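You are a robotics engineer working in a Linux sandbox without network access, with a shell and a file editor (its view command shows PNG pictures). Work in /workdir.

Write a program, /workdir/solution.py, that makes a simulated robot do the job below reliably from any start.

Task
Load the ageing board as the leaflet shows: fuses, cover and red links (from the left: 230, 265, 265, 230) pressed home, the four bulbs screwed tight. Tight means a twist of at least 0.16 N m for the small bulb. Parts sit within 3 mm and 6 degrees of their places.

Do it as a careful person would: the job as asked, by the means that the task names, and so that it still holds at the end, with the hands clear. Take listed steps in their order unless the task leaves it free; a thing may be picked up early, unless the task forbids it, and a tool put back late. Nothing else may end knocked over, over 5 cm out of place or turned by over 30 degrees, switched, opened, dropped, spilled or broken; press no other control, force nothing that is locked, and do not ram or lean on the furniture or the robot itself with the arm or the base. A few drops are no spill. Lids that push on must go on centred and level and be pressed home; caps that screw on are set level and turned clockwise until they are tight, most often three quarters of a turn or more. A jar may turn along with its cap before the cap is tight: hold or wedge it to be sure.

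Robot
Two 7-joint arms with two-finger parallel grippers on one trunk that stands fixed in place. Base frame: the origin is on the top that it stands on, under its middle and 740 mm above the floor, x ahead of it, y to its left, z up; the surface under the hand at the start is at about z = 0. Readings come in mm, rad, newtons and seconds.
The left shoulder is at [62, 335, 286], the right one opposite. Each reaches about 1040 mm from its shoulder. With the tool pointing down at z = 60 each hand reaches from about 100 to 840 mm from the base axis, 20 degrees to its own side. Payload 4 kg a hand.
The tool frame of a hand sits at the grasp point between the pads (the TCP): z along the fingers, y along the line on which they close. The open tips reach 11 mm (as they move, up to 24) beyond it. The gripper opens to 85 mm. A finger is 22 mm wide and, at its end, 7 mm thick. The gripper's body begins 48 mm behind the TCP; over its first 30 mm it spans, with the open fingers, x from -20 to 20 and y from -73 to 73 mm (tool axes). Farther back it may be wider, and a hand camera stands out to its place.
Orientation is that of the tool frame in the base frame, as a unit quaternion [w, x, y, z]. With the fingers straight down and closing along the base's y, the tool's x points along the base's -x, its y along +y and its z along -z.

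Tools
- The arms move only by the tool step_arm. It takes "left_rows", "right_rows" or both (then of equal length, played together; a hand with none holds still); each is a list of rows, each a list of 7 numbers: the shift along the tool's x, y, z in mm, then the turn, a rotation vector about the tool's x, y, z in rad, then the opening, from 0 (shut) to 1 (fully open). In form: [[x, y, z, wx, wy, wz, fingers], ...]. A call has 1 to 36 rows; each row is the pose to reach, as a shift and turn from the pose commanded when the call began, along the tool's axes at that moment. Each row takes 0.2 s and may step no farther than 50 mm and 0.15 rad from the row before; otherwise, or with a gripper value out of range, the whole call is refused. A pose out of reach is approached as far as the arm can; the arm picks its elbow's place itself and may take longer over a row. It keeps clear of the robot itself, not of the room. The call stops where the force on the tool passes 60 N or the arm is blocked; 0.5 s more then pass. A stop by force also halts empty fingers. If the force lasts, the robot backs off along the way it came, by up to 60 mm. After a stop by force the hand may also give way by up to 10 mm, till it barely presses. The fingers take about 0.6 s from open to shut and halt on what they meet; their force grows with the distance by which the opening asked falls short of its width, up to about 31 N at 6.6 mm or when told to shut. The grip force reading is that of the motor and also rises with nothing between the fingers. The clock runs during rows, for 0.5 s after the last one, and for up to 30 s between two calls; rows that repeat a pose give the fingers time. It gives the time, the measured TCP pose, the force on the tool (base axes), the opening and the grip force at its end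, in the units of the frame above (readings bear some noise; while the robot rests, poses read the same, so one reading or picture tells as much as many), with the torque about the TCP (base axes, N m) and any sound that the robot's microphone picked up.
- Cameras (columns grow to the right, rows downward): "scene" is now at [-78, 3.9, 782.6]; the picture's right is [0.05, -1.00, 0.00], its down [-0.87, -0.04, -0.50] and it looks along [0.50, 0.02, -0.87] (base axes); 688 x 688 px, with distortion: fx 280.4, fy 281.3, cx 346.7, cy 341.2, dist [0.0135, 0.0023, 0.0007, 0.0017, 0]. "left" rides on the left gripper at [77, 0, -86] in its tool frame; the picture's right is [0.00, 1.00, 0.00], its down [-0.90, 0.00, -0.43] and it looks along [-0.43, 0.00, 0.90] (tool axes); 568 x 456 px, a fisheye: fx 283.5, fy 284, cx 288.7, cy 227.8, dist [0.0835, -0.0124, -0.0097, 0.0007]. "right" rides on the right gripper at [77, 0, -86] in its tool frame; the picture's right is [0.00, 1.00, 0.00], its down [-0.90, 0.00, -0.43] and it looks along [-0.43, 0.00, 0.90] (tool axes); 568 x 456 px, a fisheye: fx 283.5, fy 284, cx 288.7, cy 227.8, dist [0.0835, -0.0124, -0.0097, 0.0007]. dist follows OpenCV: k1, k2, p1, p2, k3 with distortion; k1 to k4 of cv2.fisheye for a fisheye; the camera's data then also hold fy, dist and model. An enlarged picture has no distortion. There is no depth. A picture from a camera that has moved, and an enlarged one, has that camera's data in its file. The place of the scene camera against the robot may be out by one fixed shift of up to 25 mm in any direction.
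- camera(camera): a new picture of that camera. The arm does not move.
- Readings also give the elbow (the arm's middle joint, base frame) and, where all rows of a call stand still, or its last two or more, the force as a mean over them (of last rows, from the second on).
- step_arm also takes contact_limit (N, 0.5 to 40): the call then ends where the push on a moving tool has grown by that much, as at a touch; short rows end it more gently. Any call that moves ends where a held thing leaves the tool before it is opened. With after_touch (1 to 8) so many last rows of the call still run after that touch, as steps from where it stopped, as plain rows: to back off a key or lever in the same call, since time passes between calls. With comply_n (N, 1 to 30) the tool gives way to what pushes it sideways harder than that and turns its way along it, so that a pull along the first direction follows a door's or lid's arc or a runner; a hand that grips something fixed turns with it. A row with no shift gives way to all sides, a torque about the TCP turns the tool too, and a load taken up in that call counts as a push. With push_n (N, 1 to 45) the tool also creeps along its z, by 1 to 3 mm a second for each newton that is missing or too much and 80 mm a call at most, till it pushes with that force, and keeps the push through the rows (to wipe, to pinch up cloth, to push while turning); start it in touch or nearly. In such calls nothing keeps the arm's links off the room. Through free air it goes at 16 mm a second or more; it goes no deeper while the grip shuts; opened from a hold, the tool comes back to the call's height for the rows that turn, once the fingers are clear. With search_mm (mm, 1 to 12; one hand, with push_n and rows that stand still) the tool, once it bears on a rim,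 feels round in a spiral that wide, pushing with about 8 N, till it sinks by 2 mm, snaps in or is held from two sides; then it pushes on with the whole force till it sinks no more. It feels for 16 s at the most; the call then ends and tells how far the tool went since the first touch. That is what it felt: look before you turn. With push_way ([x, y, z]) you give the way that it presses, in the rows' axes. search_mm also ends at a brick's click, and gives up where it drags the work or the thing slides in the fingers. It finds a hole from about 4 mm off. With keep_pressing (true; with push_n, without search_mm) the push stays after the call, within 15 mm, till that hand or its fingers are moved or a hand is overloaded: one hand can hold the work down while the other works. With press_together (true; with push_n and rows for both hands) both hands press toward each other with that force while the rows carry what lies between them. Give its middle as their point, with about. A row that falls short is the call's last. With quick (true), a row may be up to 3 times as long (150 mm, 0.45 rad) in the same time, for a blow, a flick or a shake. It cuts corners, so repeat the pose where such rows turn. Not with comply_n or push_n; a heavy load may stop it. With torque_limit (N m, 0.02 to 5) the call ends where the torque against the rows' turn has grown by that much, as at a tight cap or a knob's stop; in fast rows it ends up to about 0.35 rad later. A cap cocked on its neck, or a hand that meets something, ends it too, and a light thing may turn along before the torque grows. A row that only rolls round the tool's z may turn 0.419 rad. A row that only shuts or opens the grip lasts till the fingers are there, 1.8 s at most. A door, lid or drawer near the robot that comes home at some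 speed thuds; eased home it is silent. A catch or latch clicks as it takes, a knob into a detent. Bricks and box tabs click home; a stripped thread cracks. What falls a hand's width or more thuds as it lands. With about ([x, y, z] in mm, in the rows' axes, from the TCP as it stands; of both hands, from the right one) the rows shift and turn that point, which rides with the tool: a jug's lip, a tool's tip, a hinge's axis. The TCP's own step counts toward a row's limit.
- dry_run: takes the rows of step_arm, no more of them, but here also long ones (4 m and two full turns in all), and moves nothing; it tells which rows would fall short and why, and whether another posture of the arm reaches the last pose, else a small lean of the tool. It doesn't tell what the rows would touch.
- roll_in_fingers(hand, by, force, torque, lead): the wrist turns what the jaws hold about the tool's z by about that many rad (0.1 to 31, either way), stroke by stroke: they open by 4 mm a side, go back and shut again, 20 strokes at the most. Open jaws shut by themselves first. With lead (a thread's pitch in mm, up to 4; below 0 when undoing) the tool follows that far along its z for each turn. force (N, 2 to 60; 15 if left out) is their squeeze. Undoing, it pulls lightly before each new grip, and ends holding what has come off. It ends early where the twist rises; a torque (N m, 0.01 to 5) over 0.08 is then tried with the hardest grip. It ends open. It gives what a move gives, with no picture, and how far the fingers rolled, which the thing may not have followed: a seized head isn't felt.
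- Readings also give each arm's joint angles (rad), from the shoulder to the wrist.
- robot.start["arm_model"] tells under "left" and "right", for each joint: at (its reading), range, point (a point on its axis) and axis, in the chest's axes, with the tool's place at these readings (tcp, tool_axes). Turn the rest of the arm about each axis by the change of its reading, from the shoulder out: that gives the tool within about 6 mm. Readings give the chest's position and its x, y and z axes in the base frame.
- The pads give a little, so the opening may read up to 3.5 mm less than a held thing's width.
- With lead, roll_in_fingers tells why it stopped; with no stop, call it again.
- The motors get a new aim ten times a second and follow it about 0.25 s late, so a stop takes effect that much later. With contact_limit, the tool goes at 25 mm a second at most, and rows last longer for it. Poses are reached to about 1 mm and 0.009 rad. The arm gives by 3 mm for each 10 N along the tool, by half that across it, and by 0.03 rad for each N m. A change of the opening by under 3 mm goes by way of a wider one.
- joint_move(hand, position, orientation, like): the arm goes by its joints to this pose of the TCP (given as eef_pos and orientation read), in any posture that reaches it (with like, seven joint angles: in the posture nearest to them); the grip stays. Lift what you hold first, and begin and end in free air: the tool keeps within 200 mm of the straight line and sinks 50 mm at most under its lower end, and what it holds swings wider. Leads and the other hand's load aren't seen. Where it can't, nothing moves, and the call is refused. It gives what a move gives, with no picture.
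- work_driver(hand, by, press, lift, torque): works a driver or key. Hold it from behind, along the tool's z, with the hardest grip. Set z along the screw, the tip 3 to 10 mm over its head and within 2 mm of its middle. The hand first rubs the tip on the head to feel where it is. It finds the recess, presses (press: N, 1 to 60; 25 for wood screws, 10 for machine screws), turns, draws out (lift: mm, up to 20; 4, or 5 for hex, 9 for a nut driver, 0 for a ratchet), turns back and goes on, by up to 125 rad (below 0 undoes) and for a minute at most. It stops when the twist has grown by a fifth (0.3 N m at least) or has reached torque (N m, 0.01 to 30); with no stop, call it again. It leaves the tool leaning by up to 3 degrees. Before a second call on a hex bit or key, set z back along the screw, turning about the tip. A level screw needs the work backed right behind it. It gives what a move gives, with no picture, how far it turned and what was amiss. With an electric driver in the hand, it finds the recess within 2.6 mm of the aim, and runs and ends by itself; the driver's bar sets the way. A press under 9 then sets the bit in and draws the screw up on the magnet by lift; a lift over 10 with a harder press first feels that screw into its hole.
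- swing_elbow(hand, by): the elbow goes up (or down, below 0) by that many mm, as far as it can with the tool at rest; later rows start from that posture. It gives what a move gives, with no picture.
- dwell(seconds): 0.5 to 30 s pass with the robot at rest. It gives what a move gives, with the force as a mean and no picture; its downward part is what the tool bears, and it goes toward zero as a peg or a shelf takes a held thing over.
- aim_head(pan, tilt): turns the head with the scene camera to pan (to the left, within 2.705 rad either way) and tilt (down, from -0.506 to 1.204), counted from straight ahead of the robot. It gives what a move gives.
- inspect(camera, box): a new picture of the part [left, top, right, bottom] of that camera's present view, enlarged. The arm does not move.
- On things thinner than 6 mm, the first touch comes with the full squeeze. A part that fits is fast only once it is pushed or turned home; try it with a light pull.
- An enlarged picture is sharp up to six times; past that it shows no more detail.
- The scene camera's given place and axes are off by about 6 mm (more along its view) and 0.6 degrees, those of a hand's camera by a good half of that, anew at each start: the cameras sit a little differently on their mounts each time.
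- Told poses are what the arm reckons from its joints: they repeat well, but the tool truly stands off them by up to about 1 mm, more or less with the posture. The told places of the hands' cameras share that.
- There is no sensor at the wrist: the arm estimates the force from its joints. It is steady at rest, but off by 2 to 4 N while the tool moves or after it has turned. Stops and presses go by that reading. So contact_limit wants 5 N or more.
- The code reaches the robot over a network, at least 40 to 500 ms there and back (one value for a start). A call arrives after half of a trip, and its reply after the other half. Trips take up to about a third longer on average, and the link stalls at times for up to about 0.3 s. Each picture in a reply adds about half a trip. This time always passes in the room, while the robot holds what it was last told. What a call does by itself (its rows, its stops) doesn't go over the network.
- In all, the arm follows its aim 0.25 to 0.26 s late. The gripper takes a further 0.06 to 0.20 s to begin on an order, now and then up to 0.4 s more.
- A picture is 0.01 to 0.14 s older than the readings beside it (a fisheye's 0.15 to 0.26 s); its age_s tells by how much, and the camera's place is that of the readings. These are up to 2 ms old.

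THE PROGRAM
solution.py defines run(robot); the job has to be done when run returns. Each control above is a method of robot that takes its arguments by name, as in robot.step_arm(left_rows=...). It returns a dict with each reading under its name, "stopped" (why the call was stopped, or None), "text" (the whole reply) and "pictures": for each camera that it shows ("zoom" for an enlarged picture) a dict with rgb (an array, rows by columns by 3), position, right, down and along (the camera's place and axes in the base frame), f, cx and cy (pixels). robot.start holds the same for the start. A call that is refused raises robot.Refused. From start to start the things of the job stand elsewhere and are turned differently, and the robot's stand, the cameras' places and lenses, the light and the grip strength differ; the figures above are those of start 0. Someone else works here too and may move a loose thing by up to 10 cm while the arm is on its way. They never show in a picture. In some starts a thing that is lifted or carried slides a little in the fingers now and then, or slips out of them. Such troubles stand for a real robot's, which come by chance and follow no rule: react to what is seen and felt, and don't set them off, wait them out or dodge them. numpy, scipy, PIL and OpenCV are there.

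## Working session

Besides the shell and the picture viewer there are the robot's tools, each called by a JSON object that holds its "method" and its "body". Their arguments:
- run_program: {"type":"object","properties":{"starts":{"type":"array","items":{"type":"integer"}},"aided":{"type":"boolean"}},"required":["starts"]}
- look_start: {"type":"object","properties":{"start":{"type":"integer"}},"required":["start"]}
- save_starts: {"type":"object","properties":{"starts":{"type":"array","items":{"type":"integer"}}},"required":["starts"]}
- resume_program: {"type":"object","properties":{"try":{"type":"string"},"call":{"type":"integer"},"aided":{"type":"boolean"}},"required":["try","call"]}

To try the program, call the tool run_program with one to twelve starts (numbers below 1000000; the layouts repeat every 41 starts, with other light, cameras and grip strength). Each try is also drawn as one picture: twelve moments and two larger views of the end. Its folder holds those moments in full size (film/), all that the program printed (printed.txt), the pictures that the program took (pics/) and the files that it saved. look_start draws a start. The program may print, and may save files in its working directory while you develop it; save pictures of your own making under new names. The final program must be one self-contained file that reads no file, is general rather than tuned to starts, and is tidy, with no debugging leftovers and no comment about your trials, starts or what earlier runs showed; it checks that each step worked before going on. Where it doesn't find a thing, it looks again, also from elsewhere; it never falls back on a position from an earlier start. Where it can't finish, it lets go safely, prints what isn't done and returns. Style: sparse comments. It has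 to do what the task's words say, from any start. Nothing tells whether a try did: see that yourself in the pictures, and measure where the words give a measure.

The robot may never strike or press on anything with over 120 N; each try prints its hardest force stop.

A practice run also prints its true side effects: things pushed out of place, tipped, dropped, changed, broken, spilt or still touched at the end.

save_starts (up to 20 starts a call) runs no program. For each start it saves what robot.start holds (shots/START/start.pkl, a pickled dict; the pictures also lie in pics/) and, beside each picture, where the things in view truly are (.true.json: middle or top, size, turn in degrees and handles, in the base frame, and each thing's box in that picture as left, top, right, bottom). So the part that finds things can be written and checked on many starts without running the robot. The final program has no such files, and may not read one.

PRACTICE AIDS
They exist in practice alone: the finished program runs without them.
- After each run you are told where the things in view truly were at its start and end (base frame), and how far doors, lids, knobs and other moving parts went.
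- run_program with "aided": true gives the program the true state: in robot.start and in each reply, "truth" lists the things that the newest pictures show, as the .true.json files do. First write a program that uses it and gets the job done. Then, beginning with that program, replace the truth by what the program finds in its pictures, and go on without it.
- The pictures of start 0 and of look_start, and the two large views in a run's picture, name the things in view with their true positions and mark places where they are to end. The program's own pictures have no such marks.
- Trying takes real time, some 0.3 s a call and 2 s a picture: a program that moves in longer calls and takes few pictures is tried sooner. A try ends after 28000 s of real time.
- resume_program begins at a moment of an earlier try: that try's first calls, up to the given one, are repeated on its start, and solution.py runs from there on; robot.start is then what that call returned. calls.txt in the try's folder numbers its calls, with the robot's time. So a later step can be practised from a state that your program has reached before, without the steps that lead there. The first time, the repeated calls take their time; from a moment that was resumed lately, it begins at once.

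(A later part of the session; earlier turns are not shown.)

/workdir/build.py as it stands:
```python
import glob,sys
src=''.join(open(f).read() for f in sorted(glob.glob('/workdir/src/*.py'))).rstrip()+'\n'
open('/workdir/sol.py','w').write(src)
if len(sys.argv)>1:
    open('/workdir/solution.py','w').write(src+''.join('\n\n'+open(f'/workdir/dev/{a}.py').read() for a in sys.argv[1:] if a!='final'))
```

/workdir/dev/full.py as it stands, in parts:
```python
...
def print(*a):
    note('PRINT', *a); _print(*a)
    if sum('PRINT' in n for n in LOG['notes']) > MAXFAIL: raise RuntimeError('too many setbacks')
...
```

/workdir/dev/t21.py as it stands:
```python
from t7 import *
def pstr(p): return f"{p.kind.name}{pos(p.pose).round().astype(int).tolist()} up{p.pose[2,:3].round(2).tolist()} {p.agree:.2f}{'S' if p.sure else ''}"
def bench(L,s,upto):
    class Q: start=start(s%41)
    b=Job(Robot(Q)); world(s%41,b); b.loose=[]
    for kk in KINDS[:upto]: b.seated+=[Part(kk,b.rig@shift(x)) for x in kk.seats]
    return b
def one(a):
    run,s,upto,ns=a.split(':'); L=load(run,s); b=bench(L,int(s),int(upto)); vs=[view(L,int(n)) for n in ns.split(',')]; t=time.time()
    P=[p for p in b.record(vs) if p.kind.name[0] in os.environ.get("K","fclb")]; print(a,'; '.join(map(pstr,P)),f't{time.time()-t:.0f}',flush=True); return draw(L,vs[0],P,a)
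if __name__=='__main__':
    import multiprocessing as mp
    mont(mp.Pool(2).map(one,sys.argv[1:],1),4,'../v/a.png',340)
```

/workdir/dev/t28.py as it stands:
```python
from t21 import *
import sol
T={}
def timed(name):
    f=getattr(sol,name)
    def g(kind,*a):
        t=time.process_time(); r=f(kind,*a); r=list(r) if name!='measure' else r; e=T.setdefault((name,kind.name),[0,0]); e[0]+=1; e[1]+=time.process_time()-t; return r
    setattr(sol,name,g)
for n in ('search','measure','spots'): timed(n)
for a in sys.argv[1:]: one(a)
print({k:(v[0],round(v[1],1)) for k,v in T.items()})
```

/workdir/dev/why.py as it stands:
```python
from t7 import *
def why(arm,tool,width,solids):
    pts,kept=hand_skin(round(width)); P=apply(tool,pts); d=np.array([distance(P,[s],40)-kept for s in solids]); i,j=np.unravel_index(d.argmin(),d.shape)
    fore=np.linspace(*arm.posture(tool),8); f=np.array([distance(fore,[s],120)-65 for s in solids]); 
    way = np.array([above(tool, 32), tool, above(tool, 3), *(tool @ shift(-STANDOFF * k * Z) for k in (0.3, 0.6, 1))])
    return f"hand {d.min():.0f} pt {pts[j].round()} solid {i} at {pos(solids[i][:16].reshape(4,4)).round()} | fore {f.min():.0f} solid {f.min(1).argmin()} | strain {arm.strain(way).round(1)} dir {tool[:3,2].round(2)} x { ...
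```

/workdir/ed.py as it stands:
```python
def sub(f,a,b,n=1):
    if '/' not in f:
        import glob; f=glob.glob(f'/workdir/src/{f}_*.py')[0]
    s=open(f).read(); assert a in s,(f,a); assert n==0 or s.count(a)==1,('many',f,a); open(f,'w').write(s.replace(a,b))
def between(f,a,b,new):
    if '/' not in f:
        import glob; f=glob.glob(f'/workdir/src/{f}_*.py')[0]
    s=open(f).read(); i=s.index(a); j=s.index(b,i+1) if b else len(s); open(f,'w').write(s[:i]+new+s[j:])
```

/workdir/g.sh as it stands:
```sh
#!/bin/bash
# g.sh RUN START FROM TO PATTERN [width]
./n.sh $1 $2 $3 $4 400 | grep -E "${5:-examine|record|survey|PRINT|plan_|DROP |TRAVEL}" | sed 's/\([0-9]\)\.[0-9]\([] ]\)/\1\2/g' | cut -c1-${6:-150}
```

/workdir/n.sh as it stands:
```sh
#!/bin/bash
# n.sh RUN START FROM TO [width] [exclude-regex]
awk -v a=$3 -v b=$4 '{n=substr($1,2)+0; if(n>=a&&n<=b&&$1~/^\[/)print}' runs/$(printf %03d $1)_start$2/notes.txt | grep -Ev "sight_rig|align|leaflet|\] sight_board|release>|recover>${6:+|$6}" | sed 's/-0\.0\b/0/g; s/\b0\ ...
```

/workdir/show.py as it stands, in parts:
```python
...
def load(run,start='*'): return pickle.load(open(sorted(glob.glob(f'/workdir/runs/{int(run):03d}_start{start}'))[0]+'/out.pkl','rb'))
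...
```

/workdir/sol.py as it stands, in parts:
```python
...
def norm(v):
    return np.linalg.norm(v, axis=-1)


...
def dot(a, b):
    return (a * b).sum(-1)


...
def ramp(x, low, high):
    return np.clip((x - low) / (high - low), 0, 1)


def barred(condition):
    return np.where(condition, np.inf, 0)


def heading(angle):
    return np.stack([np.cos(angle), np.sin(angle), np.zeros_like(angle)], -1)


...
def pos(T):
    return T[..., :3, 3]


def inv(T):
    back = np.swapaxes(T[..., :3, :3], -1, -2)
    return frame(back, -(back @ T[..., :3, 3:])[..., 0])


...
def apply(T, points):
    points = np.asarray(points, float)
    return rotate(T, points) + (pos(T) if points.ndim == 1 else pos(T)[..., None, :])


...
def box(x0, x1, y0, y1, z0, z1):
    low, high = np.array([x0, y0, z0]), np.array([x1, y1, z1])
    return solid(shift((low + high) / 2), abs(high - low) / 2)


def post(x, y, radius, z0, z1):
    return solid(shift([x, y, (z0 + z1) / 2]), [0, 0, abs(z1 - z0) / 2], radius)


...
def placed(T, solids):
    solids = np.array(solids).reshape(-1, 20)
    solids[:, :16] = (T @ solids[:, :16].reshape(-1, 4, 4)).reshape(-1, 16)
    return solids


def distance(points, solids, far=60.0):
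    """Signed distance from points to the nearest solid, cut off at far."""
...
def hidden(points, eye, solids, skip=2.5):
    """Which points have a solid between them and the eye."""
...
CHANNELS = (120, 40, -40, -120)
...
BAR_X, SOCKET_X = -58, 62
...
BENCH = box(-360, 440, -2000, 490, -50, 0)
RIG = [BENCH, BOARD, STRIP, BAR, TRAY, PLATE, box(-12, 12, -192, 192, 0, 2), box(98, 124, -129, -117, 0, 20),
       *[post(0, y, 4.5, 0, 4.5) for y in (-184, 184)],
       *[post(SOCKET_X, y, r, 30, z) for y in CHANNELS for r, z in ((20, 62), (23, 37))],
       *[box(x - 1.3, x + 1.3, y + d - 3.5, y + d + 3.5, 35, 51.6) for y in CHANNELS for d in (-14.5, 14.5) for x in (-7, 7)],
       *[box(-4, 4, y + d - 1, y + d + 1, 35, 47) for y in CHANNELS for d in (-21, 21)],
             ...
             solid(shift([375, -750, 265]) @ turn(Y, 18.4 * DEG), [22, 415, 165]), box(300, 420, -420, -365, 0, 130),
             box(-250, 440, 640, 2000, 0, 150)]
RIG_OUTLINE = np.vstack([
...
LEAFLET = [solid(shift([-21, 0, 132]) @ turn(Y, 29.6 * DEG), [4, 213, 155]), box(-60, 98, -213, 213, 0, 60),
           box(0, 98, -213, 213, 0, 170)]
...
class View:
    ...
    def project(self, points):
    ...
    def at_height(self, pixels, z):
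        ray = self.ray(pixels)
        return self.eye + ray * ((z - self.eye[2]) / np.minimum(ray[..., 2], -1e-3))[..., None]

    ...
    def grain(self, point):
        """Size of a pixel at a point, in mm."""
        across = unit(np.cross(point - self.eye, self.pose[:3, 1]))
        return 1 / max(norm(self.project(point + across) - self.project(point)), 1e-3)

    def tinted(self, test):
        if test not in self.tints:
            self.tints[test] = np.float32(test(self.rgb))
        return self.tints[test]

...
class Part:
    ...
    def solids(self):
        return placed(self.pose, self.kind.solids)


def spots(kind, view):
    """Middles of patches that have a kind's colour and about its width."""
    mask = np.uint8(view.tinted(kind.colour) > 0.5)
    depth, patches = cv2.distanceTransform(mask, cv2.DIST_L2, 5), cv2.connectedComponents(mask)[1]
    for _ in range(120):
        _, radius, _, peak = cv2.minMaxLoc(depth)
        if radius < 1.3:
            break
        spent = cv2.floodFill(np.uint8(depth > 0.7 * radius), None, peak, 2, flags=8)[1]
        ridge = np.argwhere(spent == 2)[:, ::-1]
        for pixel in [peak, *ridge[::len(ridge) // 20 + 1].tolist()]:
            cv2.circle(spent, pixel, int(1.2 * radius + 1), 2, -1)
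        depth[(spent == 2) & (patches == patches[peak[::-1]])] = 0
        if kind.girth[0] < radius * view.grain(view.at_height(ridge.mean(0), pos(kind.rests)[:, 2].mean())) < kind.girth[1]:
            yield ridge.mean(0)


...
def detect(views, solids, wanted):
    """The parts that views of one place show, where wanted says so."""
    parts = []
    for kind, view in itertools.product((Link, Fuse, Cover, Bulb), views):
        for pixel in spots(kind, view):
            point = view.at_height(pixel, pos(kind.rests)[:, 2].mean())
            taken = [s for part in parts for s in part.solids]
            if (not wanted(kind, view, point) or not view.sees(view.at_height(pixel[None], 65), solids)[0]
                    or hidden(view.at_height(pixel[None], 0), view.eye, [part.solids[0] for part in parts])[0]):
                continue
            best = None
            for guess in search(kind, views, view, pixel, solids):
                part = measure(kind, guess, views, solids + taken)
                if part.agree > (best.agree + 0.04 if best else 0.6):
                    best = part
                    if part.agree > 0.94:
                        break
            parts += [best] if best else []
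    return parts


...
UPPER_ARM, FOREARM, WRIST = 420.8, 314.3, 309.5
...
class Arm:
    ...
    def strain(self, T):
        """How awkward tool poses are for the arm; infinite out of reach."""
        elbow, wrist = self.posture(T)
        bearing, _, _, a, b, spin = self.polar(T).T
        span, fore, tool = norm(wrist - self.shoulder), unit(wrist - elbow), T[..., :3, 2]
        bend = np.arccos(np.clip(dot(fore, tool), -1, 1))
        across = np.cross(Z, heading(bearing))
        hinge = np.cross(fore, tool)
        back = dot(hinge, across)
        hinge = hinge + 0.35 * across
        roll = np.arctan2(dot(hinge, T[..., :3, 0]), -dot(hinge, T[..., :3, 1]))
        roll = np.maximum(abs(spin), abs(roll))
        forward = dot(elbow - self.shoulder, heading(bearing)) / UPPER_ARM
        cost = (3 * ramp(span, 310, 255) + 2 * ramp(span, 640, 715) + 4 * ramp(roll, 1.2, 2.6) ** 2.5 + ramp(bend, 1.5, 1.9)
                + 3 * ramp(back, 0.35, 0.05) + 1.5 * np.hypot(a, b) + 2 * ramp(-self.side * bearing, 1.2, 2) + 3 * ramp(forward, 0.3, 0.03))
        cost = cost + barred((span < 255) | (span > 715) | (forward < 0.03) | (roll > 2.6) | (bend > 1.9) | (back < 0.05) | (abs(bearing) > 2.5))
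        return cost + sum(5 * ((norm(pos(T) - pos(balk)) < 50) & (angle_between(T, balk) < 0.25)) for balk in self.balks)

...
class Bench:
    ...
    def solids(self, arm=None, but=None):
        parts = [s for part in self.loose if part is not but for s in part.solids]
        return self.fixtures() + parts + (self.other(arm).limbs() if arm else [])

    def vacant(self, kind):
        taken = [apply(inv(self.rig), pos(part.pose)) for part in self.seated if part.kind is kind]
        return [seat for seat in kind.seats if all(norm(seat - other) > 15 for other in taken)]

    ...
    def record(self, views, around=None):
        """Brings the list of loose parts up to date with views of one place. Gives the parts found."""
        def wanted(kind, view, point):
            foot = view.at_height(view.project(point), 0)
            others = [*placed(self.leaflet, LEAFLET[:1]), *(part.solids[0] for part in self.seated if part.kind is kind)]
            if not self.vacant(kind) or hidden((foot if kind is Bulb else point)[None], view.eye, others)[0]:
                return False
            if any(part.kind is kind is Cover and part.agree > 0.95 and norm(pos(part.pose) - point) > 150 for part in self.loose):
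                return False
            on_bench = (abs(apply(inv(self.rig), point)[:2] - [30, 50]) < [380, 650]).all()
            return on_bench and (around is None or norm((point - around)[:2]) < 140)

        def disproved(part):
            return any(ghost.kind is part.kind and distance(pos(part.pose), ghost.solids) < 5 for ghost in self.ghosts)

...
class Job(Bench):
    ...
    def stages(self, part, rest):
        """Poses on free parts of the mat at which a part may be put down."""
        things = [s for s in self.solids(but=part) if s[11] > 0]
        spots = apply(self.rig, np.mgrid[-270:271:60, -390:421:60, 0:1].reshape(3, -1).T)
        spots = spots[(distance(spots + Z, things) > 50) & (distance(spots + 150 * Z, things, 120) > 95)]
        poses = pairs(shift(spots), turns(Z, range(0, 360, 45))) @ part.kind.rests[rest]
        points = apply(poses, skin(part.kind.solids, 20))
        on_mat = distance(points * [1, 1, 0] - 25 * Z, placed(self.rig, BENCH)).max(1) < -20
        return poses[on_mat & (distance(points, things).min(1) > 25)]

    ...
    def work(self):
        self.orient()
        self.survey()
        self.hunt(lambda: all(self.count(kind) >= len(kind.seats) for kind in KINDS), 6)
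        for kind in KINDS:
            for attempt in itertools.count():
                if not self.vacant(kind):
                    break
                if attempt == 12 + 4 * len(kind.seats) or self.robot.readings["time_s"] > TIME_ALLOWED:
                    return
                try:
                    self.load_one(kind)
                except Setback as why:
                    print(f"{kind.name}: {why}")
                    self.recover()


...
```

View /workdir/v/a.png

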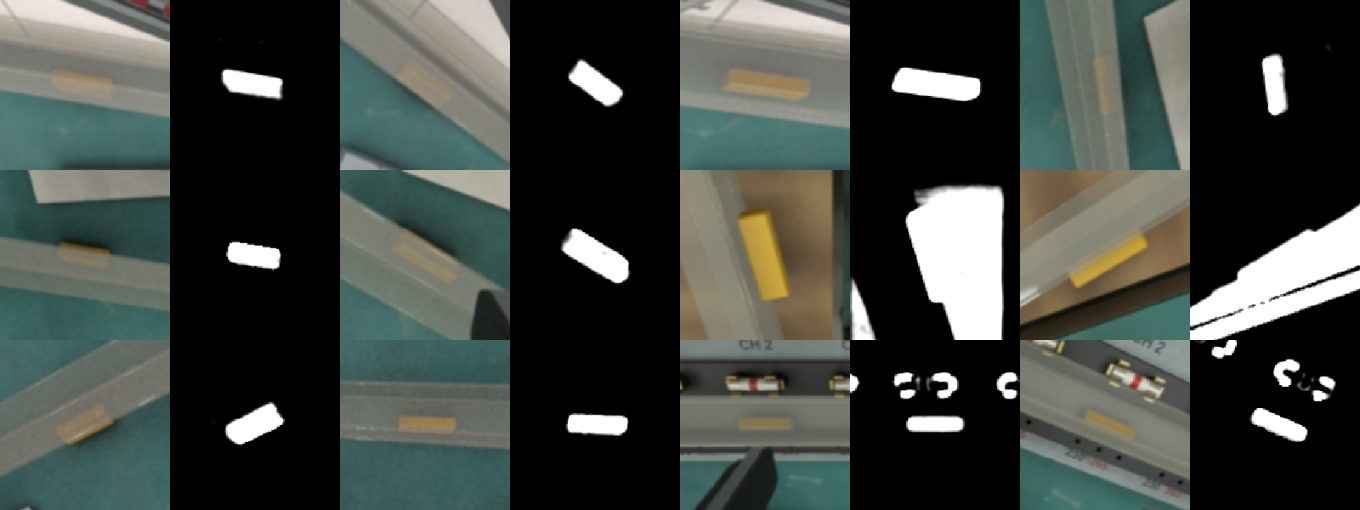

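```bash
cd /workdir && cat > e_tmp.py <<'E'
from ed import *
sub('e','''def spots(kind, view):
    """Middles of patches that have a kind's colour and about its width."""
    mask = np.uint8(view.tinted(kind.colour) > 0.5)
''','''def spots(kind, view, colour):
    """Middles of patches that have a colour and about a kind's size."""
    mask = np.uint8(view.tinted(colour) > 0.5)
''')
sub('e','''        if kind.girth[0] < radius * view.grain(view.at_height(ridge.mean(0), pos(kind.rests)[:, 2].mean())) < kind.girth[1]:
''','''        grain = view.grain(view.at_height(ridge.mean(0), pos(kind.rests)[:, 2].mean()))
        if kind.girth[0] < radius * grain < kind.girth[1] and (kind is not Cover or 15 < norm(np.ptp(ridge, 0)) * grain < 55):
''')
sub('e','''    for kind, view in itertools.product((Link, Fuse, Cover, Bulb), views):
        for pixel in spots(kind, view):
''','''    looks = (Link, redness), (Fuse, redness), (Cover, goldenness), (Cover, tawniness), (Bulb, creaminess)
    for (kind, colour), view in itertools.product(looks, views):
        for pixel in spots(kind, view, colour):
''')
between('g','        def wanted(kind','        def disproved','''        def wanted(kind, view, point):
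            foot = view.at_height(view.project(point), 0) if kind is Bulb else point
            decoys = SOCKETS + CLIPS if kind is Cover else SOCKETS if kind is Bulb and around is None else []
            decoys = [*placed(self.rig, decoys), *placed(self.leaflet, LEAFLET[:1]),
                      *(part.solids[0] for part in self.seated if part.kind is kind)]
            x, y, _ = apply(inv(self.rig), point)
            return (self.vacant(kind) and point[0] > -35 and x < 410 and -600 < y < 640
                    and (around is None or norm((point - around)[:2]) < 140) and not hidden(foot[None], view.eye, decoys)[0])

''')
sub('b','''RIG = [BENCH''','''SOCKETS = [post(SOCKET_X, y, r, 30, z) for y in CHANNELS for r, z in ((20, 62), (23, 37))]
CLIPS = [box(-8, 8, y - 18, y + 18, 35, 52) for y in CHANNELS]
RIG = [BENCH''')
sub('b','''       *[post(0, y, 4.5, 0, 4.5) for y in (-184, 184)],
       *[post(SOCKET_X, y, r, 30, z) for y in CHANNELS for r, z in ((20, 62), (23, 37))],
''','''       *SOCKETS, *[post(0, y, 4.5, 0, 4.5) for y in (-184, 184)],
''')
E
python3 e_tmp.py; python3 build.py; cd dev; export K=cb; python3 t28.py 19:108:1:{47,50,52\,53,52\,53\,54} 19:105:1:{40,64,69} 18:37:1:{56,59,61,73,82,119,151,161,190,61\,73,73\,119,82\,151,161\,190} > /tmp/o & python3 t28.py 19:102:1:{57\,58,57\,58\,59,98,44} 19:75:1:{65\,66,49\,50,53\,54,83} 19:104:1:101 17:10:1:54,55 > /tmp/p; wait; cat /tmp/o /tmp/p | sed 's/bulb[^;]*\(1.00\|0.9.\|0.8.\)S\?;\? //g; s/, / /g'
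```

```text
19:108:1:47 cover[404 50 18] up[-0.99 -0.03 -0.15] 1.00; t5
19:108:1:50 cover[410 51 9] up[-0.68 -0.0 -0.73] 1.00; t4
19:108:1:52,53 cover[409 52 9] up[-0.58 0.0 -0.82] 0.99S; bulb[193 117 29] up[1.0 0.0 0.0] 0.66 t11
19:108:1:52,53,54 cover[409 51 9] up[-0.57 0.0 -0.82] 0.99S; bulb[187 117 22] up[1.0 0.0 -0.0] 0.70 t14
19:105:1:40 cover[365 435 33] up[0.0 0.0 1.0] 1.00; t3
19:105:1:64 cover[371 434 33] up[-0.0 -0.0 1.0] 1.00; bulb[-56 81 22] up[1.0 0.0 0.0] 0.66 t5
19:105:1:69 cover[372 434 33] up[0.0 -0.0 1.0] 1.00; bulb[-54 116 22] up[1.0 0.0 0.0] 0.73 t5
18:37:1:56 cover[202 848 9] up[-0.68 0.0 -0.73] 1.00; t5
18:37:1:59 cover[206 841 18] up[-0.68 -0.07 -0.73] 0.98; t6
18:37:1:61 cover[201 848 9] up[-0.68 0.0 -0.73] 1.00; t4
18:37:1:73 cover[202 849 9] up[-0.68 0.0 -0.73] 0.99; t3
18:37:1:82 cover[203 838 36] up[-0.1 -0.01 0.99] 0.94; t5
18:37:1:119 cover[202 845 9] up[-0.68 0.0 -0.73] 0.99; bulb[-58 719 22] up[1.0 0.0 0.0] 0.61; bulb[198 597 22] up[1.0 0.0 0.0] 0.68 t7
18:37:1:151 cover[202 845 9] up[-0.68 -0.0 -0.73] 0.98; bulb[222 614 50] up[0.85 0.0 0.52] 0.72 t7
18:37:1:161 cover[203 846 9] up[-0.68 0.0 -0.73] 1.00; t6
18:37:1:190 cover[201 849 9] up[-0.68 0.0 -0.73] 0.98; t5
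18:37:1:61,73 cover[201 848 9] up[-0.68 0.0 -0.73] 0.99S; t7
18:37:1:73,119 cover[201 846 9] up[-0.68 -0.0 -0.73] 0.93S; bulb[341 689 83] up[0.28 0.0 0.96] 0.67; bulb[356 563 66] up[-0.0 0.0 1.0] 0.70 t11
18:37:1:82,151 cover[202 846 9] up[-0.68 0.0 -0.73] 0.99S; bulb[332 691 68] up[-0.0 -0.0 1.0] 0.78S; t13
18:37:1:161,190 cover[203 847 9] up[-0.68 0.0 -0.73] 0.99S; bulb[69 609 65] up[-0.0 -0.0 1.0] 0.79S; 0.0 0.44] 0.79 t11
{('spots' 'link'): (27 0.7) ('search' 'link'): (15 4.1) ('measure' 'link'): (22 1.6) ('spots' 'fuse'): (27 0.6) ('spots' 'cover'): (54 2.5) ('search' 'cover'): (110 49.0) ('measure' 'cover'): (33 3.6) ('spots' 'bulb'): (27 4.5) ('search' 'bulb'): (86 56.3) ('measure' 'bulb'): (185 13.0)}
19:102:1:57,58 cover[516 334 9] up[-0.68 -0.0 -0.73] 0.98S t4
19:102:1:57,58,59 cover[516 334 9] up[-0.68 -0.0 -0.73] 0.99S t6
19:102:1:98 t4
19:102:1:44  t2
19:75:1:65,66  t4
19:75:1:49,50 cover[206 -39 40] up[-0.59 0.0 -0.81] 0.94S t18
19:75:1:53,54 cover[206 -40 40] up[-0.59 -0.0 -0.81] 0.99S t18
19:75:1:83  t1
19:104:1:101 t9
17:10:1:54,55 cover[294 69 65] up[-0.0 0.0 1.0] 0.99S; t12
{('spots' 'link'): (17 0.3) ('spots' 'fuse'): (17 0.2) ('spots' 'cover'): (34 1.5) ('search' 'cover'): (30 16.5) ('measure' 'cover'): (9 1.8) ('spots' 'bulb'): (17 2.7) ('search' 'bulb'): (48 41.9) ('measure' 'bulb'): (75 6.4) ('search' 'link'): (15 4.6) ('measure' 'link'): (23 1.4)}
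```

```bash
cd /workdir && cat > e_tmp.py <<'E'
from ed import *
sub('b','box(-250, 440, 640, 2000, 0, 150)]','box(-250, 440, 640, 2000, 0, 150), box(-360, 440, 490, 2000, -50, 0)]')
E
python3 e_tmp.py; python3 build.py; (cd dev; K=c python3 t28.py 19:75:1:65,66 | head -1); ./g.sh 19 61 175 999 "record.*link|survey|PRINT|DROP |plan_st|plan_seating [lr]|TRAVEL|pick gap|confirm" 400 | sed 's/; bulb.*//; s/hold.*//' | cut -c1-130
```

```text
19:75:1:65,66 cover[443, 452, 19] up[-1.0, 0.0, -0.0] 0.97S t4
[180 v46] record link[261 -317 12 79 -61 79] 0.96S
[180 v46] plan_staging False
[180 v46] PRINT link: no hand can get at it
[181 v46] plan_seating right cost 1 g0 w30 open 46 lean 15,15 to [188. 1. 59.]
[191 v47] pick gap 29 link[296 -451 26 0 0 76] 0.94 
[192 v47] TRAVEL it slipped out of the fingers [191 0 103 178 0 -23]
[192 v47] PRINT link: it slipped out of the fingers
[198 v49] record link[378 -316 6 -49 -79 -49] 0.93S
[198 v49] plan_staging left cost 15 g1 w38 open 54 lean 31,31 to [ 396. -240. 7.]
[210 v50] pick gap 38 link[379 -316 6 -49 -79 -49] 0.93 
[221 v52] record link[396 -239 6 69 68 -69] 0.94S
[221 v52] plan_seating right cost 9 g3 w30 open 46 lean 45,45 to [187. 100. 59.]
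[221 v52] plan_seating right cost 9 g3 w30 open 46 lean 45,45 to [187. 100. 59.]
[221 v52] plan_staging right cost 9 g1 w30 open 46 lean 0,0 to [ 516. -240. 7.]
[229 v53] pick gap 29 link[396 -238 6 69 69 -69] 0.94 
[230 v53] DROP link [395 -250 137 -99 101 41]
[232 v53] TRAVEL DROPPED [208 99 96 0 -135 0]
[232 v53] PRINT link: DROPPED
[238 v55] record link[394 -239 6 67 -70 67] 0.88S
[238 v55] plan_seating right cost 9 g3 w30 open 46 lean 45,45 to [187. 100. 59.]
[238 v55] plan_seating right cost 9 g3 w30 open 46 lean 45,45 to [187. 100. 59.]
[238 v55] plan_staging right cost 9 g1 w23 open 47 lean 1,1 to [ 516. -240. 7.]
[245 v56] pick gap 29 link[395 -239 6 67 -70 67] 0.88 
[247 v56] DROP link [209 99 191 -0 -135 -0]
[249 v56] TRAVEL DROPPED [209 99 96 0 -135 0]
[249 v56] PRINT link: DROPPED
[255 v58] record link[124 18 26 0 0 178] 1.00S; link[106 158 15 75 58 58] 0.99S
[255 v58] plan_seating right cost 8 g0 w13 open 29 lean 35,55 to [ 226. -342. 33.]
[255 v58] plan_staging right cost 8 g1 w38 open 54 lean 7,7 to [ 516. -240. 15.]
[262 v59] pick gap 12 link[105 157 15 76 57 57] 0.99 
[271 v60] plan_seating right cost 1 g0 w30 open 46 lean 15,15 to [187. 100. 59.]
[279 v61] pick gap 29 link[124 18 26 0 0 180] 1.00 
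[280 v61] DROP link [136 28 150 178 0 -23]
[282 v61] TRAVEL DROPPED [191 99 100 178 0 -23]
[282 v61] PRINT link: DROPPED
[288 v63] record link[131 28 26 0 0 2] 1.00S
[288 v63] plan_seating right cost 1 g0 w30 open 46 lean 15,15 to [187. 100. 59.]
[296 v64] pick gap 29 link[131 28 26 0 0 1] 1.00 
[297 v64] DROP link [141 40 81 -178 -2 23]
[299 v64] TRAVEL DROPPED [192 99 100 178 0 -23]
[299 v64] PRINT link: DROPPED
[305 v66] record link[108 39 6 2 -90 2] 0.91S
[305 v66] plan_staging left cost 15 g2 w23 open 39 lean 6,6 to [ -24. -180. 7.]
[314 v67] pick gap 22 link[108 38 6 2 -90 2] 0.91 
[324 v69] record link[16 -194 8 75 -56 75] 0.93S; link[-21 -182 12 0 119 2] 0.97S
[324 v69] plan_staging left cost 13 g1 w30 open 46 lean 24,6 to [ 396. -240. 7.]
[328 v70] PRINT link: it is not where it was
[329 v70] plan_staging right cost 18 g4 w38 open 62 lean 42,42 to [ 456. -240. 15.]
[331 v70] TRAVEL there is no clear way [-16 -175 53 19 136 -8]
[331 v70] PRINT link: there is no clear way
[338 v72] record link[16 -194 6 61 74 -61] 0.88S; link[-21 -182 9 -0 -102 0] 0.96S
[338 v72] plan_seating left cost 10 g1 w30 open 46 lean 63,40 to [ 188. -140. 59.]
[338 v72] plan_seating left cost 10 g1 w30 open 46 lean 63,40 to [ 188. -140. 59.]
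[338 v72] plan_staging left cost 16 g2 w30 open 46 lean 13,26 to [ 396. -240. 7.]
[339 v72] TRAVEL there is no clear way [-69 -182 38 -0 117 -0]
[339 v72] PRINT link: there is no clear way
[340 v72] plan_staging left cost 15 g1 w38 open 54 lean 0,0 to [ 396. -240. 7.]
[348 v73] pick gap 38 link[16 -194 6 61 74 -61] 0.88 
[357 v75] record link[261 -317 12 58 75 -58] 0.95S; link[226 -341 31 0 0 0] 0.99S
[357 v75] plan_seating left cost 1 g0 w13 open 29 lean 10,10 to [188. -79. 59.]
[366 v76] pick gap 13 link[226 -341 31 0 0 0] 0.99 
[374 v77] confirm> 
[375 v78] plan_staging left cost 24 g1 w38 open 54 lean 1,1 to [ 96. -180. 7.]
[382 v79] pick gap 38 link[261 -317 12 58 75 -58] 0.95 
[391 v81] record link[97 -180 6 38 -83 38] 0.76S; link[-19 -181 6 126 1 -126] 0.95S
[393 v82] record link[97 -180 6 98 44 -98] 0.88S; link[-19 -181 6 126 1 -126] 0.96S
[393 v82] plan_staging right cost 17 g2 w30 open 46 lean 23,23 to [-25. 180. 7.]
[404 v83] pick gap 30 link[96 -180 6 97 45 -97] 0.88 
[405 v83] DROP link [115 -7 190 134 94 -26]
[407 v83] TRAVEL DROPPED [-15 180 59 -176 0 36]
[407 v83] PRINT link: DROPPED
[413 v85] record link[106 -5 15 89 7 7] 0.92S
[413 v85] plan_staging left cost 9 g1 w13 open 29 lean 31,31 to [ 516. -240. 15.]
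[423 v86] pick gap 13 link[106 -5 15 89 8 8] 0.92 
[433 v88] record link[516 -239 15 69 -69 -69] 0.90S; link[397 -239 6 69 69 -69] 0.80S
[433 v88] plan_seating left cost 3 g0 w13 open 29 lean 45,45 to [187. 100. 59.]
[443 v89] pick gap 12 link[516 -239 15 69 -69 -69] 0.90 
[459 v91] confirm> 
[460 v92] plan_seating left cost 9 g1 w30 open 46 lean 55,35 to [188. 1. 59.]
[460 v92] plan_seating left cost 9 g1 w30 open 46 lean 55,35 to [188. 1. 59.]
[460 v92] plan_staging right cost 27 g1 w30 open 46 lean 27,27 to [ 456. -360. 7.]
[461 v92] TRAVEL there is no clear way [-65 -182 43 -159 -1 -82]
[461 v92] PRINT link: there is no clear way
[462 v92] plan_staging right cost 9 g1 w30 open 46 lean 0,0 to [ 516. -240. 7.]
[473 v93] pick gap 30 link[396 -240 6 69 69 -69] 0.80 
[482 v95] record link[515 -239 6 0 -90 0] 0.79S
[484 v96] record link[515 -239 6 127 0 -127] 0.86S
[484 v96] plan_seating left cost 6 g2 w30 open 46 lean 50,40 to [188. 1. 59.]
[484 v96] plan_seating left cost 6 g2 w30 open 46 lean 50,40 to [188. 1. 59.]
[493 v97] pick gap 29 link[514 -238 6 127 0 -127] 0.86 Exception ignored on flushing sys.stdout:
BrokenPipeError: [Errno 32] Broken pipe
```

```bash
cd /workdir && ./g.sh 19 66 190 999 "record.*link|survey|PRINT|DROP |plan_st|TRAVEL th|pick gap|confirm" 400 | grep -v "PRINT.*\(DROPPED\|clear way\)" | sed 's/; bulb.*//; s/hold.*//' | cut -c1-110
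```

```text
[198 v44] confirm> 
[211 v48] pick gap 9 cover[384 398 33 0 0 -84] 0.98 
[218 v49] confirm> 
[219 v50] plan_staging left cost 10 g1 w30 open 46 lean 1,0 to [507. 299. 7.]
[229 v51] pick gap 29 link[352 -293 12 122 9 -122] 0.96 
[233 v51] plan_staging left cost 10 g1 w30 open 46 lean 0,0 to [567. 238. 7.]
[241 v52] pick gap 29 link[437 -126 6 -14 89 14] 0.92 
[242 v52] DROP link [383 17 149 72 -164 -0]
[250 v54] record link[461 25 12 160 -81 0] 0.97S
[250 v54] plan_staging left cost 14 g2 w13 open 29 lean 26,64 to [ 25. -179. 15.]
[257 v55] pick gap 13 link[460 25 12 160 -80 0] 0.97 
[257 v55] TRAVEL there is no clear way [-1 -178 58 0 116 0]
[267 v57] record link[461 27 12 80 160 0] 0.93S
[267 v57] plan_staging False
[267 v57] PRINT link: no hand can get at it
[272 v59] record link[508 299 6 127 0 -127] 0.99S
[282 v60] pick gap 29 link[507 299 6 127 0 -127] 0.99 
[298 v62] confirm> 
[306 v64] pick gap 12 link[323 -451 26 0 0 -139] 0.96 
[314 v65] confirm> 
[322 v68] record link[116 -244 26 0 0 158] 1.00S
[332 v69] pick gap 12 link[116 -244 26 0 0 159] 1.00 
[348 v71] confirm> 
[354 v74] record link[461 27 12 -159 79 -1] 0.91S
[354 v74] plan_staging left cost 22 g3 w13 open 29 lean 23,69 to [ 25. -179. 15.]
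[365 v75] pick gap 13 link[461 27 12 -159 80 -1] 0.91 
[365 v75] TRAVEL there is no clear way [-2 -178 63 148 0 101]
[375 v77] record link[463 29 12 -160 81 -1] 0.93S
[375 v77] plan_staging left cost 26 g4 w23 open 39 lean 34,60 to [ 25. -179. 7.]
[382 v78] PRINT link: the grip is not right
[388 v80] record link[458 12 12 -178 18 -0] 0.94S
[388 v80] plan_staging left cost 23 g2 w23 open 39 lean 29,61 to [ 25. -179. 7.]
[396 v81] pick gap 22 link[458 12 12 -178 18 -0] 0.94 
[396 v81] TRAVEL there is no clear way [-11 -178 52 0 119 0]
[406 v83] record link[461 13 12 -173 45 -0] 0.93S
[406 v83] plan_staging left cost 23 g1 w13 open 29 lean 27,64 to [ 25. -179. 15.]
[414 v84] pick gap 12 link[461 13 12 -173 46 -0] 0.93 
[414 v84] TRAVEL there is no clear way [0 -178 58 153 0 94]
[416 v84] DROP link [455 2 86 -78 134 18]
[423 v86] record link[461 13 12 -172 46 0] 0.94S
[423 v86] plan_staging left cost 26 g1 w13 open 29 lean 27,64 to [ 25. -179. 15.]
[430 v87] pick gap 13 link[461 13 12 -173 45 0] 0.94 
[430 v87] TRAVEL there is no clear way [-1 -178 59 0 116 0]
[440 v89] record link[461 13 12 -174 45 0] 0.95S
[440 v89] plan_staging left cost 28 g1 w13 open 29 lean 28,63 to [567. 178. 15.]
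[447 v90] pick gap 13 link[461 13 12 -174 45 0] 0.95 
[456 v92] record link[566 180 15 90 -1 -1] 0.95S
[456 v92] plan_staging left cost 6 g1 w38 open 54 lean 0,0 to [567. 298. 15.]
[463 v93] pick gap 38 link[566 180 15 90 -1 -1] 0.95 
[472 v95] record link[567 298 15 69 -69 -69] 0.93S
[483 v96] pick gap 12 link[566 298 15 68 -70 -70] 0.93 
[484 v96] DROP link [430 102 150 141 50 31]
[492 v98] record link[463 68 6 86 56 -86] 0.93S
[492 v98] plan_staging right cost 11 g1 w38 open 54 lean 0,0 to [447. 179. 7.]
```

```bash
cd /workdir && ./g.sh 19 106 160 999 "record.*(link|cover)|survey|PRINT|DROP |plan_st|TRAVEL th|pick gap|confirm" 400 | grep -v "PRINT.*\(DROPPED\|clear way\)" | sed 's/; bulb.*//; s/hold.*//; s/\(pick gap [0-9]*\).*/\1/' | cut -c1-110; cat dev/t17.py
```

```text
[161 v40] confirm> 
[167 v43] record cover[365 647 33 0 0 83] 1.00S
[174 v44] pick gap 10
[175 v44] DROP cover [245 212 128 -117 116 20]
[183 v46] record cover[270 219 70 0 0 -1] 0.73S
[185 v47] record cover[270 219 74 0 34 -0] 0.87S
[196 v48] pick gap 10
[197 v48] DROP cover [244 216 138 -122 -122 -10]
[205 v50] record link[363 154 26 10 0 -174] 0.91S; cover[245 220 64 0 0 179] 1.00S
[213 v51] confirm> 
[219 v54] record link[243 -148 15 81 45 45] 0.93S
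[219 v54] plan_staging left cost 7 g1 w38 open 54 lean 0,0 to [513. 552. 15.]
[229 v55] pick gap 37
[239 v57] record link[513 550 15 40 -101 -101] 0.95S
[247 v58] pick gap 13
[262 v60] confirm> 
[272 v62] pick gap 13
[273 v62] DROP link [260 136 149 -163 -75 0]
[281 v64] record link[393 156 6 -125 -4 -125] 0.91S; link[385 107 6 122 10 -122] 0.86S
[281 v64] plan_staging left cost 11 g1 w23 open 39 lean 1,1 to [513. 612. 7.]
[292 v65] pick gap 23
[296 v65] plan_staging left cost 11 g1 w30 open 46 lean 4,4 to [ 97. -171. 7.]
[303 v66] pick gap 30
[314 v68] record link[513 612 6 -35 -84 -35] 0.96S
[314 v68] plan_staging left cost 16 g3 w38 open 54 lean 31,31 to [453. 611. 7.]
[321 v69] pick gap 30
[336 v71] confirm> 
[342 v74] record link[97 -171 6 -0 90 0] 0.96S
[342 v74] plan_staging left cost 11 g1 w30 open 46 lean 1,1 to [ 37. -171. 7.]
[351 v75] pick gap 30
[367 v77] confirm> 
[374 v80] record link[70 131 26 0 0 -127] 0.99S
[381 v81] pick gap 13
[393 v84] record link[224 -28 32 0 0 1] 0.94S
[403 v85] pick gap 30
[404 v85] DROP link [270 222 149 172 0 -49]
[412 v87] record link[277 153 46 89 -8 -8] 0.88S; link[189 249 62 0 0 0] 0.85
[412 v87] plan_staging False
[412 v87] PRINT link: no hand can get at it
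[417 v89] record link[276 154 46 89 -8 -8] 0.96S
[417 v89] plan_staging right cost 27 g3 w38 open 54 lean 1,1 to [ 95. 129. 15.]
[426 v90] pick gap 38
[427 v90] DROP link [92 136 124 179 0 -2]
[435 v92] record link[135 187 6 -78 -63 -78] 0.88S
[435 v92] plan_staging False
[435 v92] PRINT link: no hand can get at it
[440 v94] record link[136 187 6 -77 -63 -77] 0.75S
[443 v95] record link[136 187 7 -63 77 60] 0.85S
[443 v95] plan_staging right cost 23 g1 w38 open 54 lean 1,0 to [ 95. 129. 7.]
[451 v96] pick gap 38
[461 v98] record link[95 129 6 101 41 -101] 0.88S
[461 v98] plan_staging left cost 15 g2 w38 open 54 lean 22,22 to [453. 491. 7.]
[472 v99] pick gap 38
[473 v99] DROP link [236 164 149 -152 75 25]
[481 v101] record link[278 199 44 -45 -172 1] 0.87S
[481 v101] plan_staging left cost 26 g3 w13 open 17 lean 32,59 to [ -23. -171. 15.]
from why import *
import pickle
run,s=sys.argv[1].split(':'); L=pickle.load(open(f'../runs/{int(run):03d}_start{s}/out.pkl','rb'))
class Q: start=start(int(s)%41)
b=Job(Robot(Q))
for name,n,goal,solids,load in [L['ways'][int(i)] for i in sys.argv[2:]]:
    for c in L['calls'][:n]: b.robot.readings.update(c['r'])
    a=b.arms[name=='right']; print(name,n,'from',a.polar_now.round(2),'to',a.polar(goal).round(2),a.room(np.array([a.pose,goal]),a.gap,solids,load))
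    print(why(a,a.pose,a.gap,solids)[:90])
    def follow(P,**k): print('  would go; min room',a.room(P[::60],a.gap,solids,load).min().round(1),'top z',pos(P)[:,2].max().round(),'strain',a.strain(P[::60]).max().round(1)); raise Setback('ok')
    a.follow=follow
    for h in (0,370,480):
        s0,e=a.polar_now,a.polar(goal); C=np.array([s0,s0,e,e]); C[1:3,2]=np.maximum(C[1:3,2],h); P=a.from_polar(np.linspace(C[:-1],C[1:],25,axis=1).reshape(-1,6)); r=a.room(P,a.gap,solids,load); i=r.argmin(); print('  h',h,i,r[i].round(),why(a,P[i],a.gap,solids)[:90])
    try: a.travel(goal,solids,load)
    except Setback as e: print(' ',e)
```

```bash
cd /workdir/dev && python3 - <<'E'
import pickle
for s in (61,66):
    L=pickle.load(open(f'../runs/019_start{s}/out.pkl','rb')); print(s,[(i,w[1]) for i,w in enumerate(L['ways'])])
E
cat why.py; python3 t17.py 19:61 5 6 8; python3 t17.py 19:66 2 3
```

```text
61 [(0, 174), (1, 192), (2, 232), (3, 249), (4, 282), (5, 299), (6, 331), (7, 339), (8, 407), (9, 461)]
66 [(0, 169), (1, 244), (2, 257), (3, 365), (4, 396), (5, 414), (6, 418), (7, 430), (8, 486)]
from t7 import *
def why(arm,tool,width,solids):
    pts,kept=hand_skin(round(width)); P=apply(tool,pts); d=np.array([distance(P,[s],40)-kept for s in solids]); i,j=np.unravel_index(d.argmin(),d.shape)
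    fore=np.linspace(*arm.posture(tool),8); f=np.array([distance(fore,[s],120)-65 for s in solids]); 
    way = np.array([above(tool, 32), tool, above(tool, 3), *(tool @ shift(-STANDOFF * k * Z) for k in (0.3, 0.6, 1))])
    return f"hand {d.min():.0f} pt {pts[j].round()} solid {i} at {pos(solids[i][:16].reshape(4,4)).round()} | fore {f.min():.0f} solid {f.min(1).argmin()} | strain {arm.strain(way).round(1)} dir {tool[:3,2].round(2)} x {tool[:3,0].round(2)}"
right 299 from [  1.16 404.25  82.2    0.24   0.11  -1.13] to [  1.11 479.33 100.6    0.23   0.12  -1.11] [20.3 12. ]
hand 27 pt [11.  7. 24.] solid 8 at [251. -30.  16.] | fore 55 solid 0 | strain [0.4 0.4 0
  h 0 43 8.0 hand 23 pt [11.  7. 24.] solid 10 at [188. -30.  40.] | fore 55 solid 0 | strain [0.4 0.4 
  h 370 74 12.0 hand 28 pt [11. -7. 24.] solid 10 at [188. -30.  40.] | fore 55 solid 0 | strain [0.4 0.4 
  h 480 74 12.0 hand 28 pt [11. -7. 24.] solid 10 at [188. -30.  40.] | fore 55 solid 0 | strain [0.4 0.4 
  would go; min room 12.0 top z 110.0 strain 0.4
  ok
right 331 from [ -2.1  451.68 370.1    0.    -0.     0.01] to [  2.48 349.26  53.05  -0.27   0.69   0.38] [25.   14.39]
hand 35 pt [-20. -72. -95.] solid 0 at [ 0.  0. 50.] | fore 55 solid 0 | strain [0.4 0.1 0
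  h 0 46 -84.0 hand -30 pt [  44.   23. -197.] solid 2 at [-55.   0. 430.] | fore -84 solid 2 | strain [2
  h 370 46 -65.0 hand -28 pt [  44.  -23. -243.] solid 2 at [-55.   0. 430.] | fore -65 solid 2 | strain [i
  h 480 47 -66.0 hand -26 pt [  78.   48. -182.] solid 2 at [-55.   0. 430.] | fore -66 solid 2 | strain [i
  there is no clear way
right 407 from [  1.36 448.78 190.5    0.04   0.4   -0.14] to [  1.48 512.16  59.01   0.4    0.04  -1.48] [25.    9.77]
hand 35 pt [-20. -72. -95.] solid 0 at [ 0.  0. 50.] | fore 55 solid 0 | strain [1. 1. 1. 
  h 0 41 -4.0 hand 9 pt [11.  7. 11.] solid 109 at [ 70. 127.  68.] | fore 55 solid 0 | strain [1.1 1.1 
  h 370 65 -5.0 hand -5 pt [ 20. -72. -95.] solid 124 at [ 60. 416. 478.] | fore 55 solid 0 | strain [1.4 
  h 480 67 -3.0 hand -3 pt [ 20. -72. -95.] solid 124 at [ 60. 416. 478.] | fore 55 solid 0 | strain [1.4 
  would go; min room 9.8 top z 190.0 strain 1.4
  ok
left 257 from [ -0.94 453.58  71.2    0.44  -0.09   1.32] to [ -2.16 611.74  58.13   0.93   0.62  -0.98] [18.43 12.14]
hand 32 pt [11. 14. 24.] solid 86 at [ 553. -149.  132.] | fore 55 solid 0 | strain [1. 1.
  h 0 44 -70.0 hand 20 pt [ 97.  18. -68.] solid 7 at [ 332. -785.  -25.] | fore -70 solid 2 | strain [3.
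  h 370 45 -84.0 hand 25 pt [ 97. -18. -68.] solid 6 at [  60. -330.  276.] | fore -84 solid 2 | strain [in
  h 480 45 -81.0 hand 35 pt [-20. -72. -95.] solid 0 at [ 0.  0. 50.] | fore -81 solid 2 | strain [inf inf 
  there is no clear way
left 365 from [ -0.92 447.42  71.3    0.38  -0.11  -1.84] to [ -2.17 618.02  63.31   0.99   0.68   2.17] [16.42 23.76]
hand 31 pt [ 97.  18. -68.] solid 19 at [358.  10.  46.] | fore 55 solid 0 | strain [1.2 1
  h 0 44 -66.0 hand 8 pt [  78.   48. -145.] solid 5 at [  60. -330.  108.] | fore -66 solid 2 | strain [
  h 370 45 -80.0 hand 24 pt [  0.  72. -46.] solid 6 at [  60. -330.  276.] | fore -80 solid 2 | strain [in
  h 480 45 -84.0 hand 35 pt [-20. -72. -95.] solid 0 at [ 0.  0. 50.] | fore -84 solid 2 | strain [inf inf 
  there is no clear way
```

```bash
cd /workdir && cat > e_tmp.py <<'E'
from ed import *
sub('f',''' + 2 * ramp(-self.side * bearing, 1.2, 2) + 3 * ramp(forward, 0.3, 0.03))
        cost = cost + barred((span < 255) | (span > 715) | (forward < 0.03) | (roll > 2.6) | (bend > 1.9) | (back < 0.05) | (abs(bearing) > 2.5))
''',''' + 2 * ramp(inward, 1.2, 2) + 3 * ramp(forward, 0.3, 0.03))
        cost = cost + barred((span < 255) | (span > 715) | (forward < 0.03) | (roll > 2.6) | (bend > 1.9) | (back < 0.05)
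                             | (inward > 1.7) | (inward < -2.5))
''')
sub('f','''        forward = dot(elbow - self.shoulder, heading(bearing)) / UPPER_ARM
''','''        forward, inward = dot(elbow - self.shoulder, heading(bearing)) / UPPER_ARM, -self.side * bearing
''')
sub('i','''spots = spots[(distance(spots + Z, things) > 50) &''','''spots = spots[(spots[:, 0] > 70) & (distance(spots + Z, things) > 50) &''')
sub('i','attempt == 12 + 4 * len(kind.seats)','attempt == 16 + 6 * len(kind.seats)')
E
python3 e_tmp.py; python3 build.py; ./g.sh 19 33 20 260 "record.*fuse.*S|survey|PRINT|DROP |plan_s.*cost|TRAVEL th|pick gap|confirm|centre|press_h" 400 | grep -v "PRINT.*\(DROPPED\|clear way\)" | sed 's/link[^;]*; //g; s/; bulb.*//; s/hold.*//; s/\(pick gap [0-9]*\).*/\1/' | cut -c1-110; echo;  ./g.sh 19 101 20 290 "record.*(fuse.*S)|examine. link|survey|PRINT|DROP |plan_s.*cost|TRAVEL th|confirm" 400 | grep -v "PRINT.*\(DROPPED\|clear way\)" | sed 's/link[^;]*; //g; s/; bulb.*//; s/hold.*//; s/\(pick gap [0-9]*\).*/\1/' | cut -c1-110
```

```text
[30 v16] record fuse[362 128 11 0 0 -123] 0.75S; fuse[364 202 11 0 0 70] 0.93S
[32 v17] record fuse[363 128 11 0 0 53] 0.82S; fuse[365 202 11 0 0 67] 0.79S
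[32 v17] plan_seating left cost 1 g0 w38 open 54 lean 0,0 to [295. 590. 57.]
[39 v18] pick gap 38
[40 v18] DROP fuse [304 588 105 -179 -0 0]
[48 v20] record fuse[295 588 49 0 0 179] 1.00S
[48 v20] centre> 
[59 v21] press_home> 
[67 v22] confirm> 
[68 v23] plan_seating left cost 3 g0 w38 open 42 lean 0,0 to [295. 510. 57.]
[73 v24] PRINT fuse: the fingers met something
[88 v29] record fuse[190 77 5 0 0 -144] 0.93S
[88 v29] plan_seating left cost 1 g1 w10 open 26 lean 10,10 to [295. 510. 57.]
[100 v30] pick gap 10
[107 v31] centre> 
[115 v32] press_home> 
[122 v33] confirm> 
[128 v36] record fuse[167 308 5 0 0 -61] 0.80S
[130 v37] record fuse[167 308 5 0 0 -61] 0.82S
[130 v37] plan_seating right cost 8 g0 w38 open 44 lean 15,15 to [294. 350. 57.]
[130 v37] plan_staging right cost 8 g3 w10 open 26 lean 8,5 to [144. 140. 5.]
[140 v38] pick gap 38
[146 v39] press_home> 
[154 v40] PRINT fuse: it does not go home
[160 v42] record fuse[295 350 44 0 0 -179] 1.00S
[160 v42] centre> 
[169 v43] press_home> 
[176 v44] confirm> 
[182 v47] record fuse[365 203 11 0 0 66] 0.87S
[182 v47] plan_seating left cost 3 g0 w38 open 42 lean 7,7 to [294. 430. 57.]
[188 v48] PRINT fuse: the fingers met something
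[194 v50] record fuse[365 203 11 0 0 -117] 0.85S
[194 v50] plan_seating left cost 3 g1 w38 open 44 lean 7,7 to [294. 430. 57.]
[202 v51] pick gap 38
[209 v52] press_home> 
[216 v53] confirm> 
[222 v56] plan_seating left cost 1 g0 w10 open 26 lean 0,0 to [295. 470. 65.]
[229 v57] pick gap 10
[237 v58] press_home> 
[244 v59] confirm> 
[245 v60] plan_seating left cost 0 g0 w13 open 29 lean 0,0 to [237. 599. 59.]
[252 v61] pick gap 13

[26 v14] record fuse[351 -113 5 0 0 -65] 0.72S
[29 v15] record fuse[351 -113 5 0 0 -67] 0.84S
[29 v15] plan_staging right cost 5 g2 w38 open 54 lean 1,1 to [145. 101. 5.]
[47 v18] record fuse[139 95 5 0 0 134] 0.89S
[47 v18] plan_seating right cost 0 g0 w38 open 54 lean 0,0 to [295. 190. 57.]
[55 v19] DROP fuse [172 123 149 114 138 0]
[63 v21] record fuse[173 124 5 0 0 -82] 0.79S
[65 v22] record fuse[173 123 5 0 0 -82] 0.87S
[65 v22] plan_seating right cost 0 g0 w10 open 26 lean 0,0 to [295. 190. 57.]
[94 v26] confirm> 
[100 v29] record fuse[494 -189 5 0 0 -105] 0.74S; fuse[463 -245 5 0 0 -136] 0.83S
[100 v29] plan_seating right cost 0 g0 w38 open 54 lean 0,0 to [295. 110. 57.]
[122 v32] confirm> 
[123 v33] plan_seating right cost 1 g0 w38 open 54 lean 15,0 to [295. 30. 57.]
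[150 v36] confirm> 
[151 v37] survey> 
[166 v47] record fuse[294 31 49 0 0 5] 0.68S
[166 v47] PRINT fuse: no hand can get at it
[173 v50] survey> 
[207 v67] record fuse[297 -281 10 2 -0 -3] 0.85S
[207 v67] plan_seating left cost 0 g0 w38 open 54 lean 7,0 to [295. -50. 57.]
[230 v70] confirm> 
[236 v73] plan_seating left cost 0 g0 w10 open 26 lean 0,0 to [295. 70. 65.]
[252 v75] confirm> 
[253 v76] plan_staging left cost 12 g1 w23 open 39 lean 1,1 to [446. 399. 7.]
[261 v77] PRINT link: the grip is not right
[262 v77] examine> link[285 -138 12 62 -73 62] 0.98
[267 v79] plan_seating left cost 10 g2 w30 open 46 lean 38,40 to [ 274. -178. 33.]
[267 v79] plan_staging left cost 11 g1 w30 open 46 lean 8,6 to [446. 399. 7.]
[282 v81] plan_seating left cost 1 g0 w13 open 29 lean 10,10 to [237. -40. 59.]
[290 v82] DROP link [247 -257 150 111 -135 6]
```

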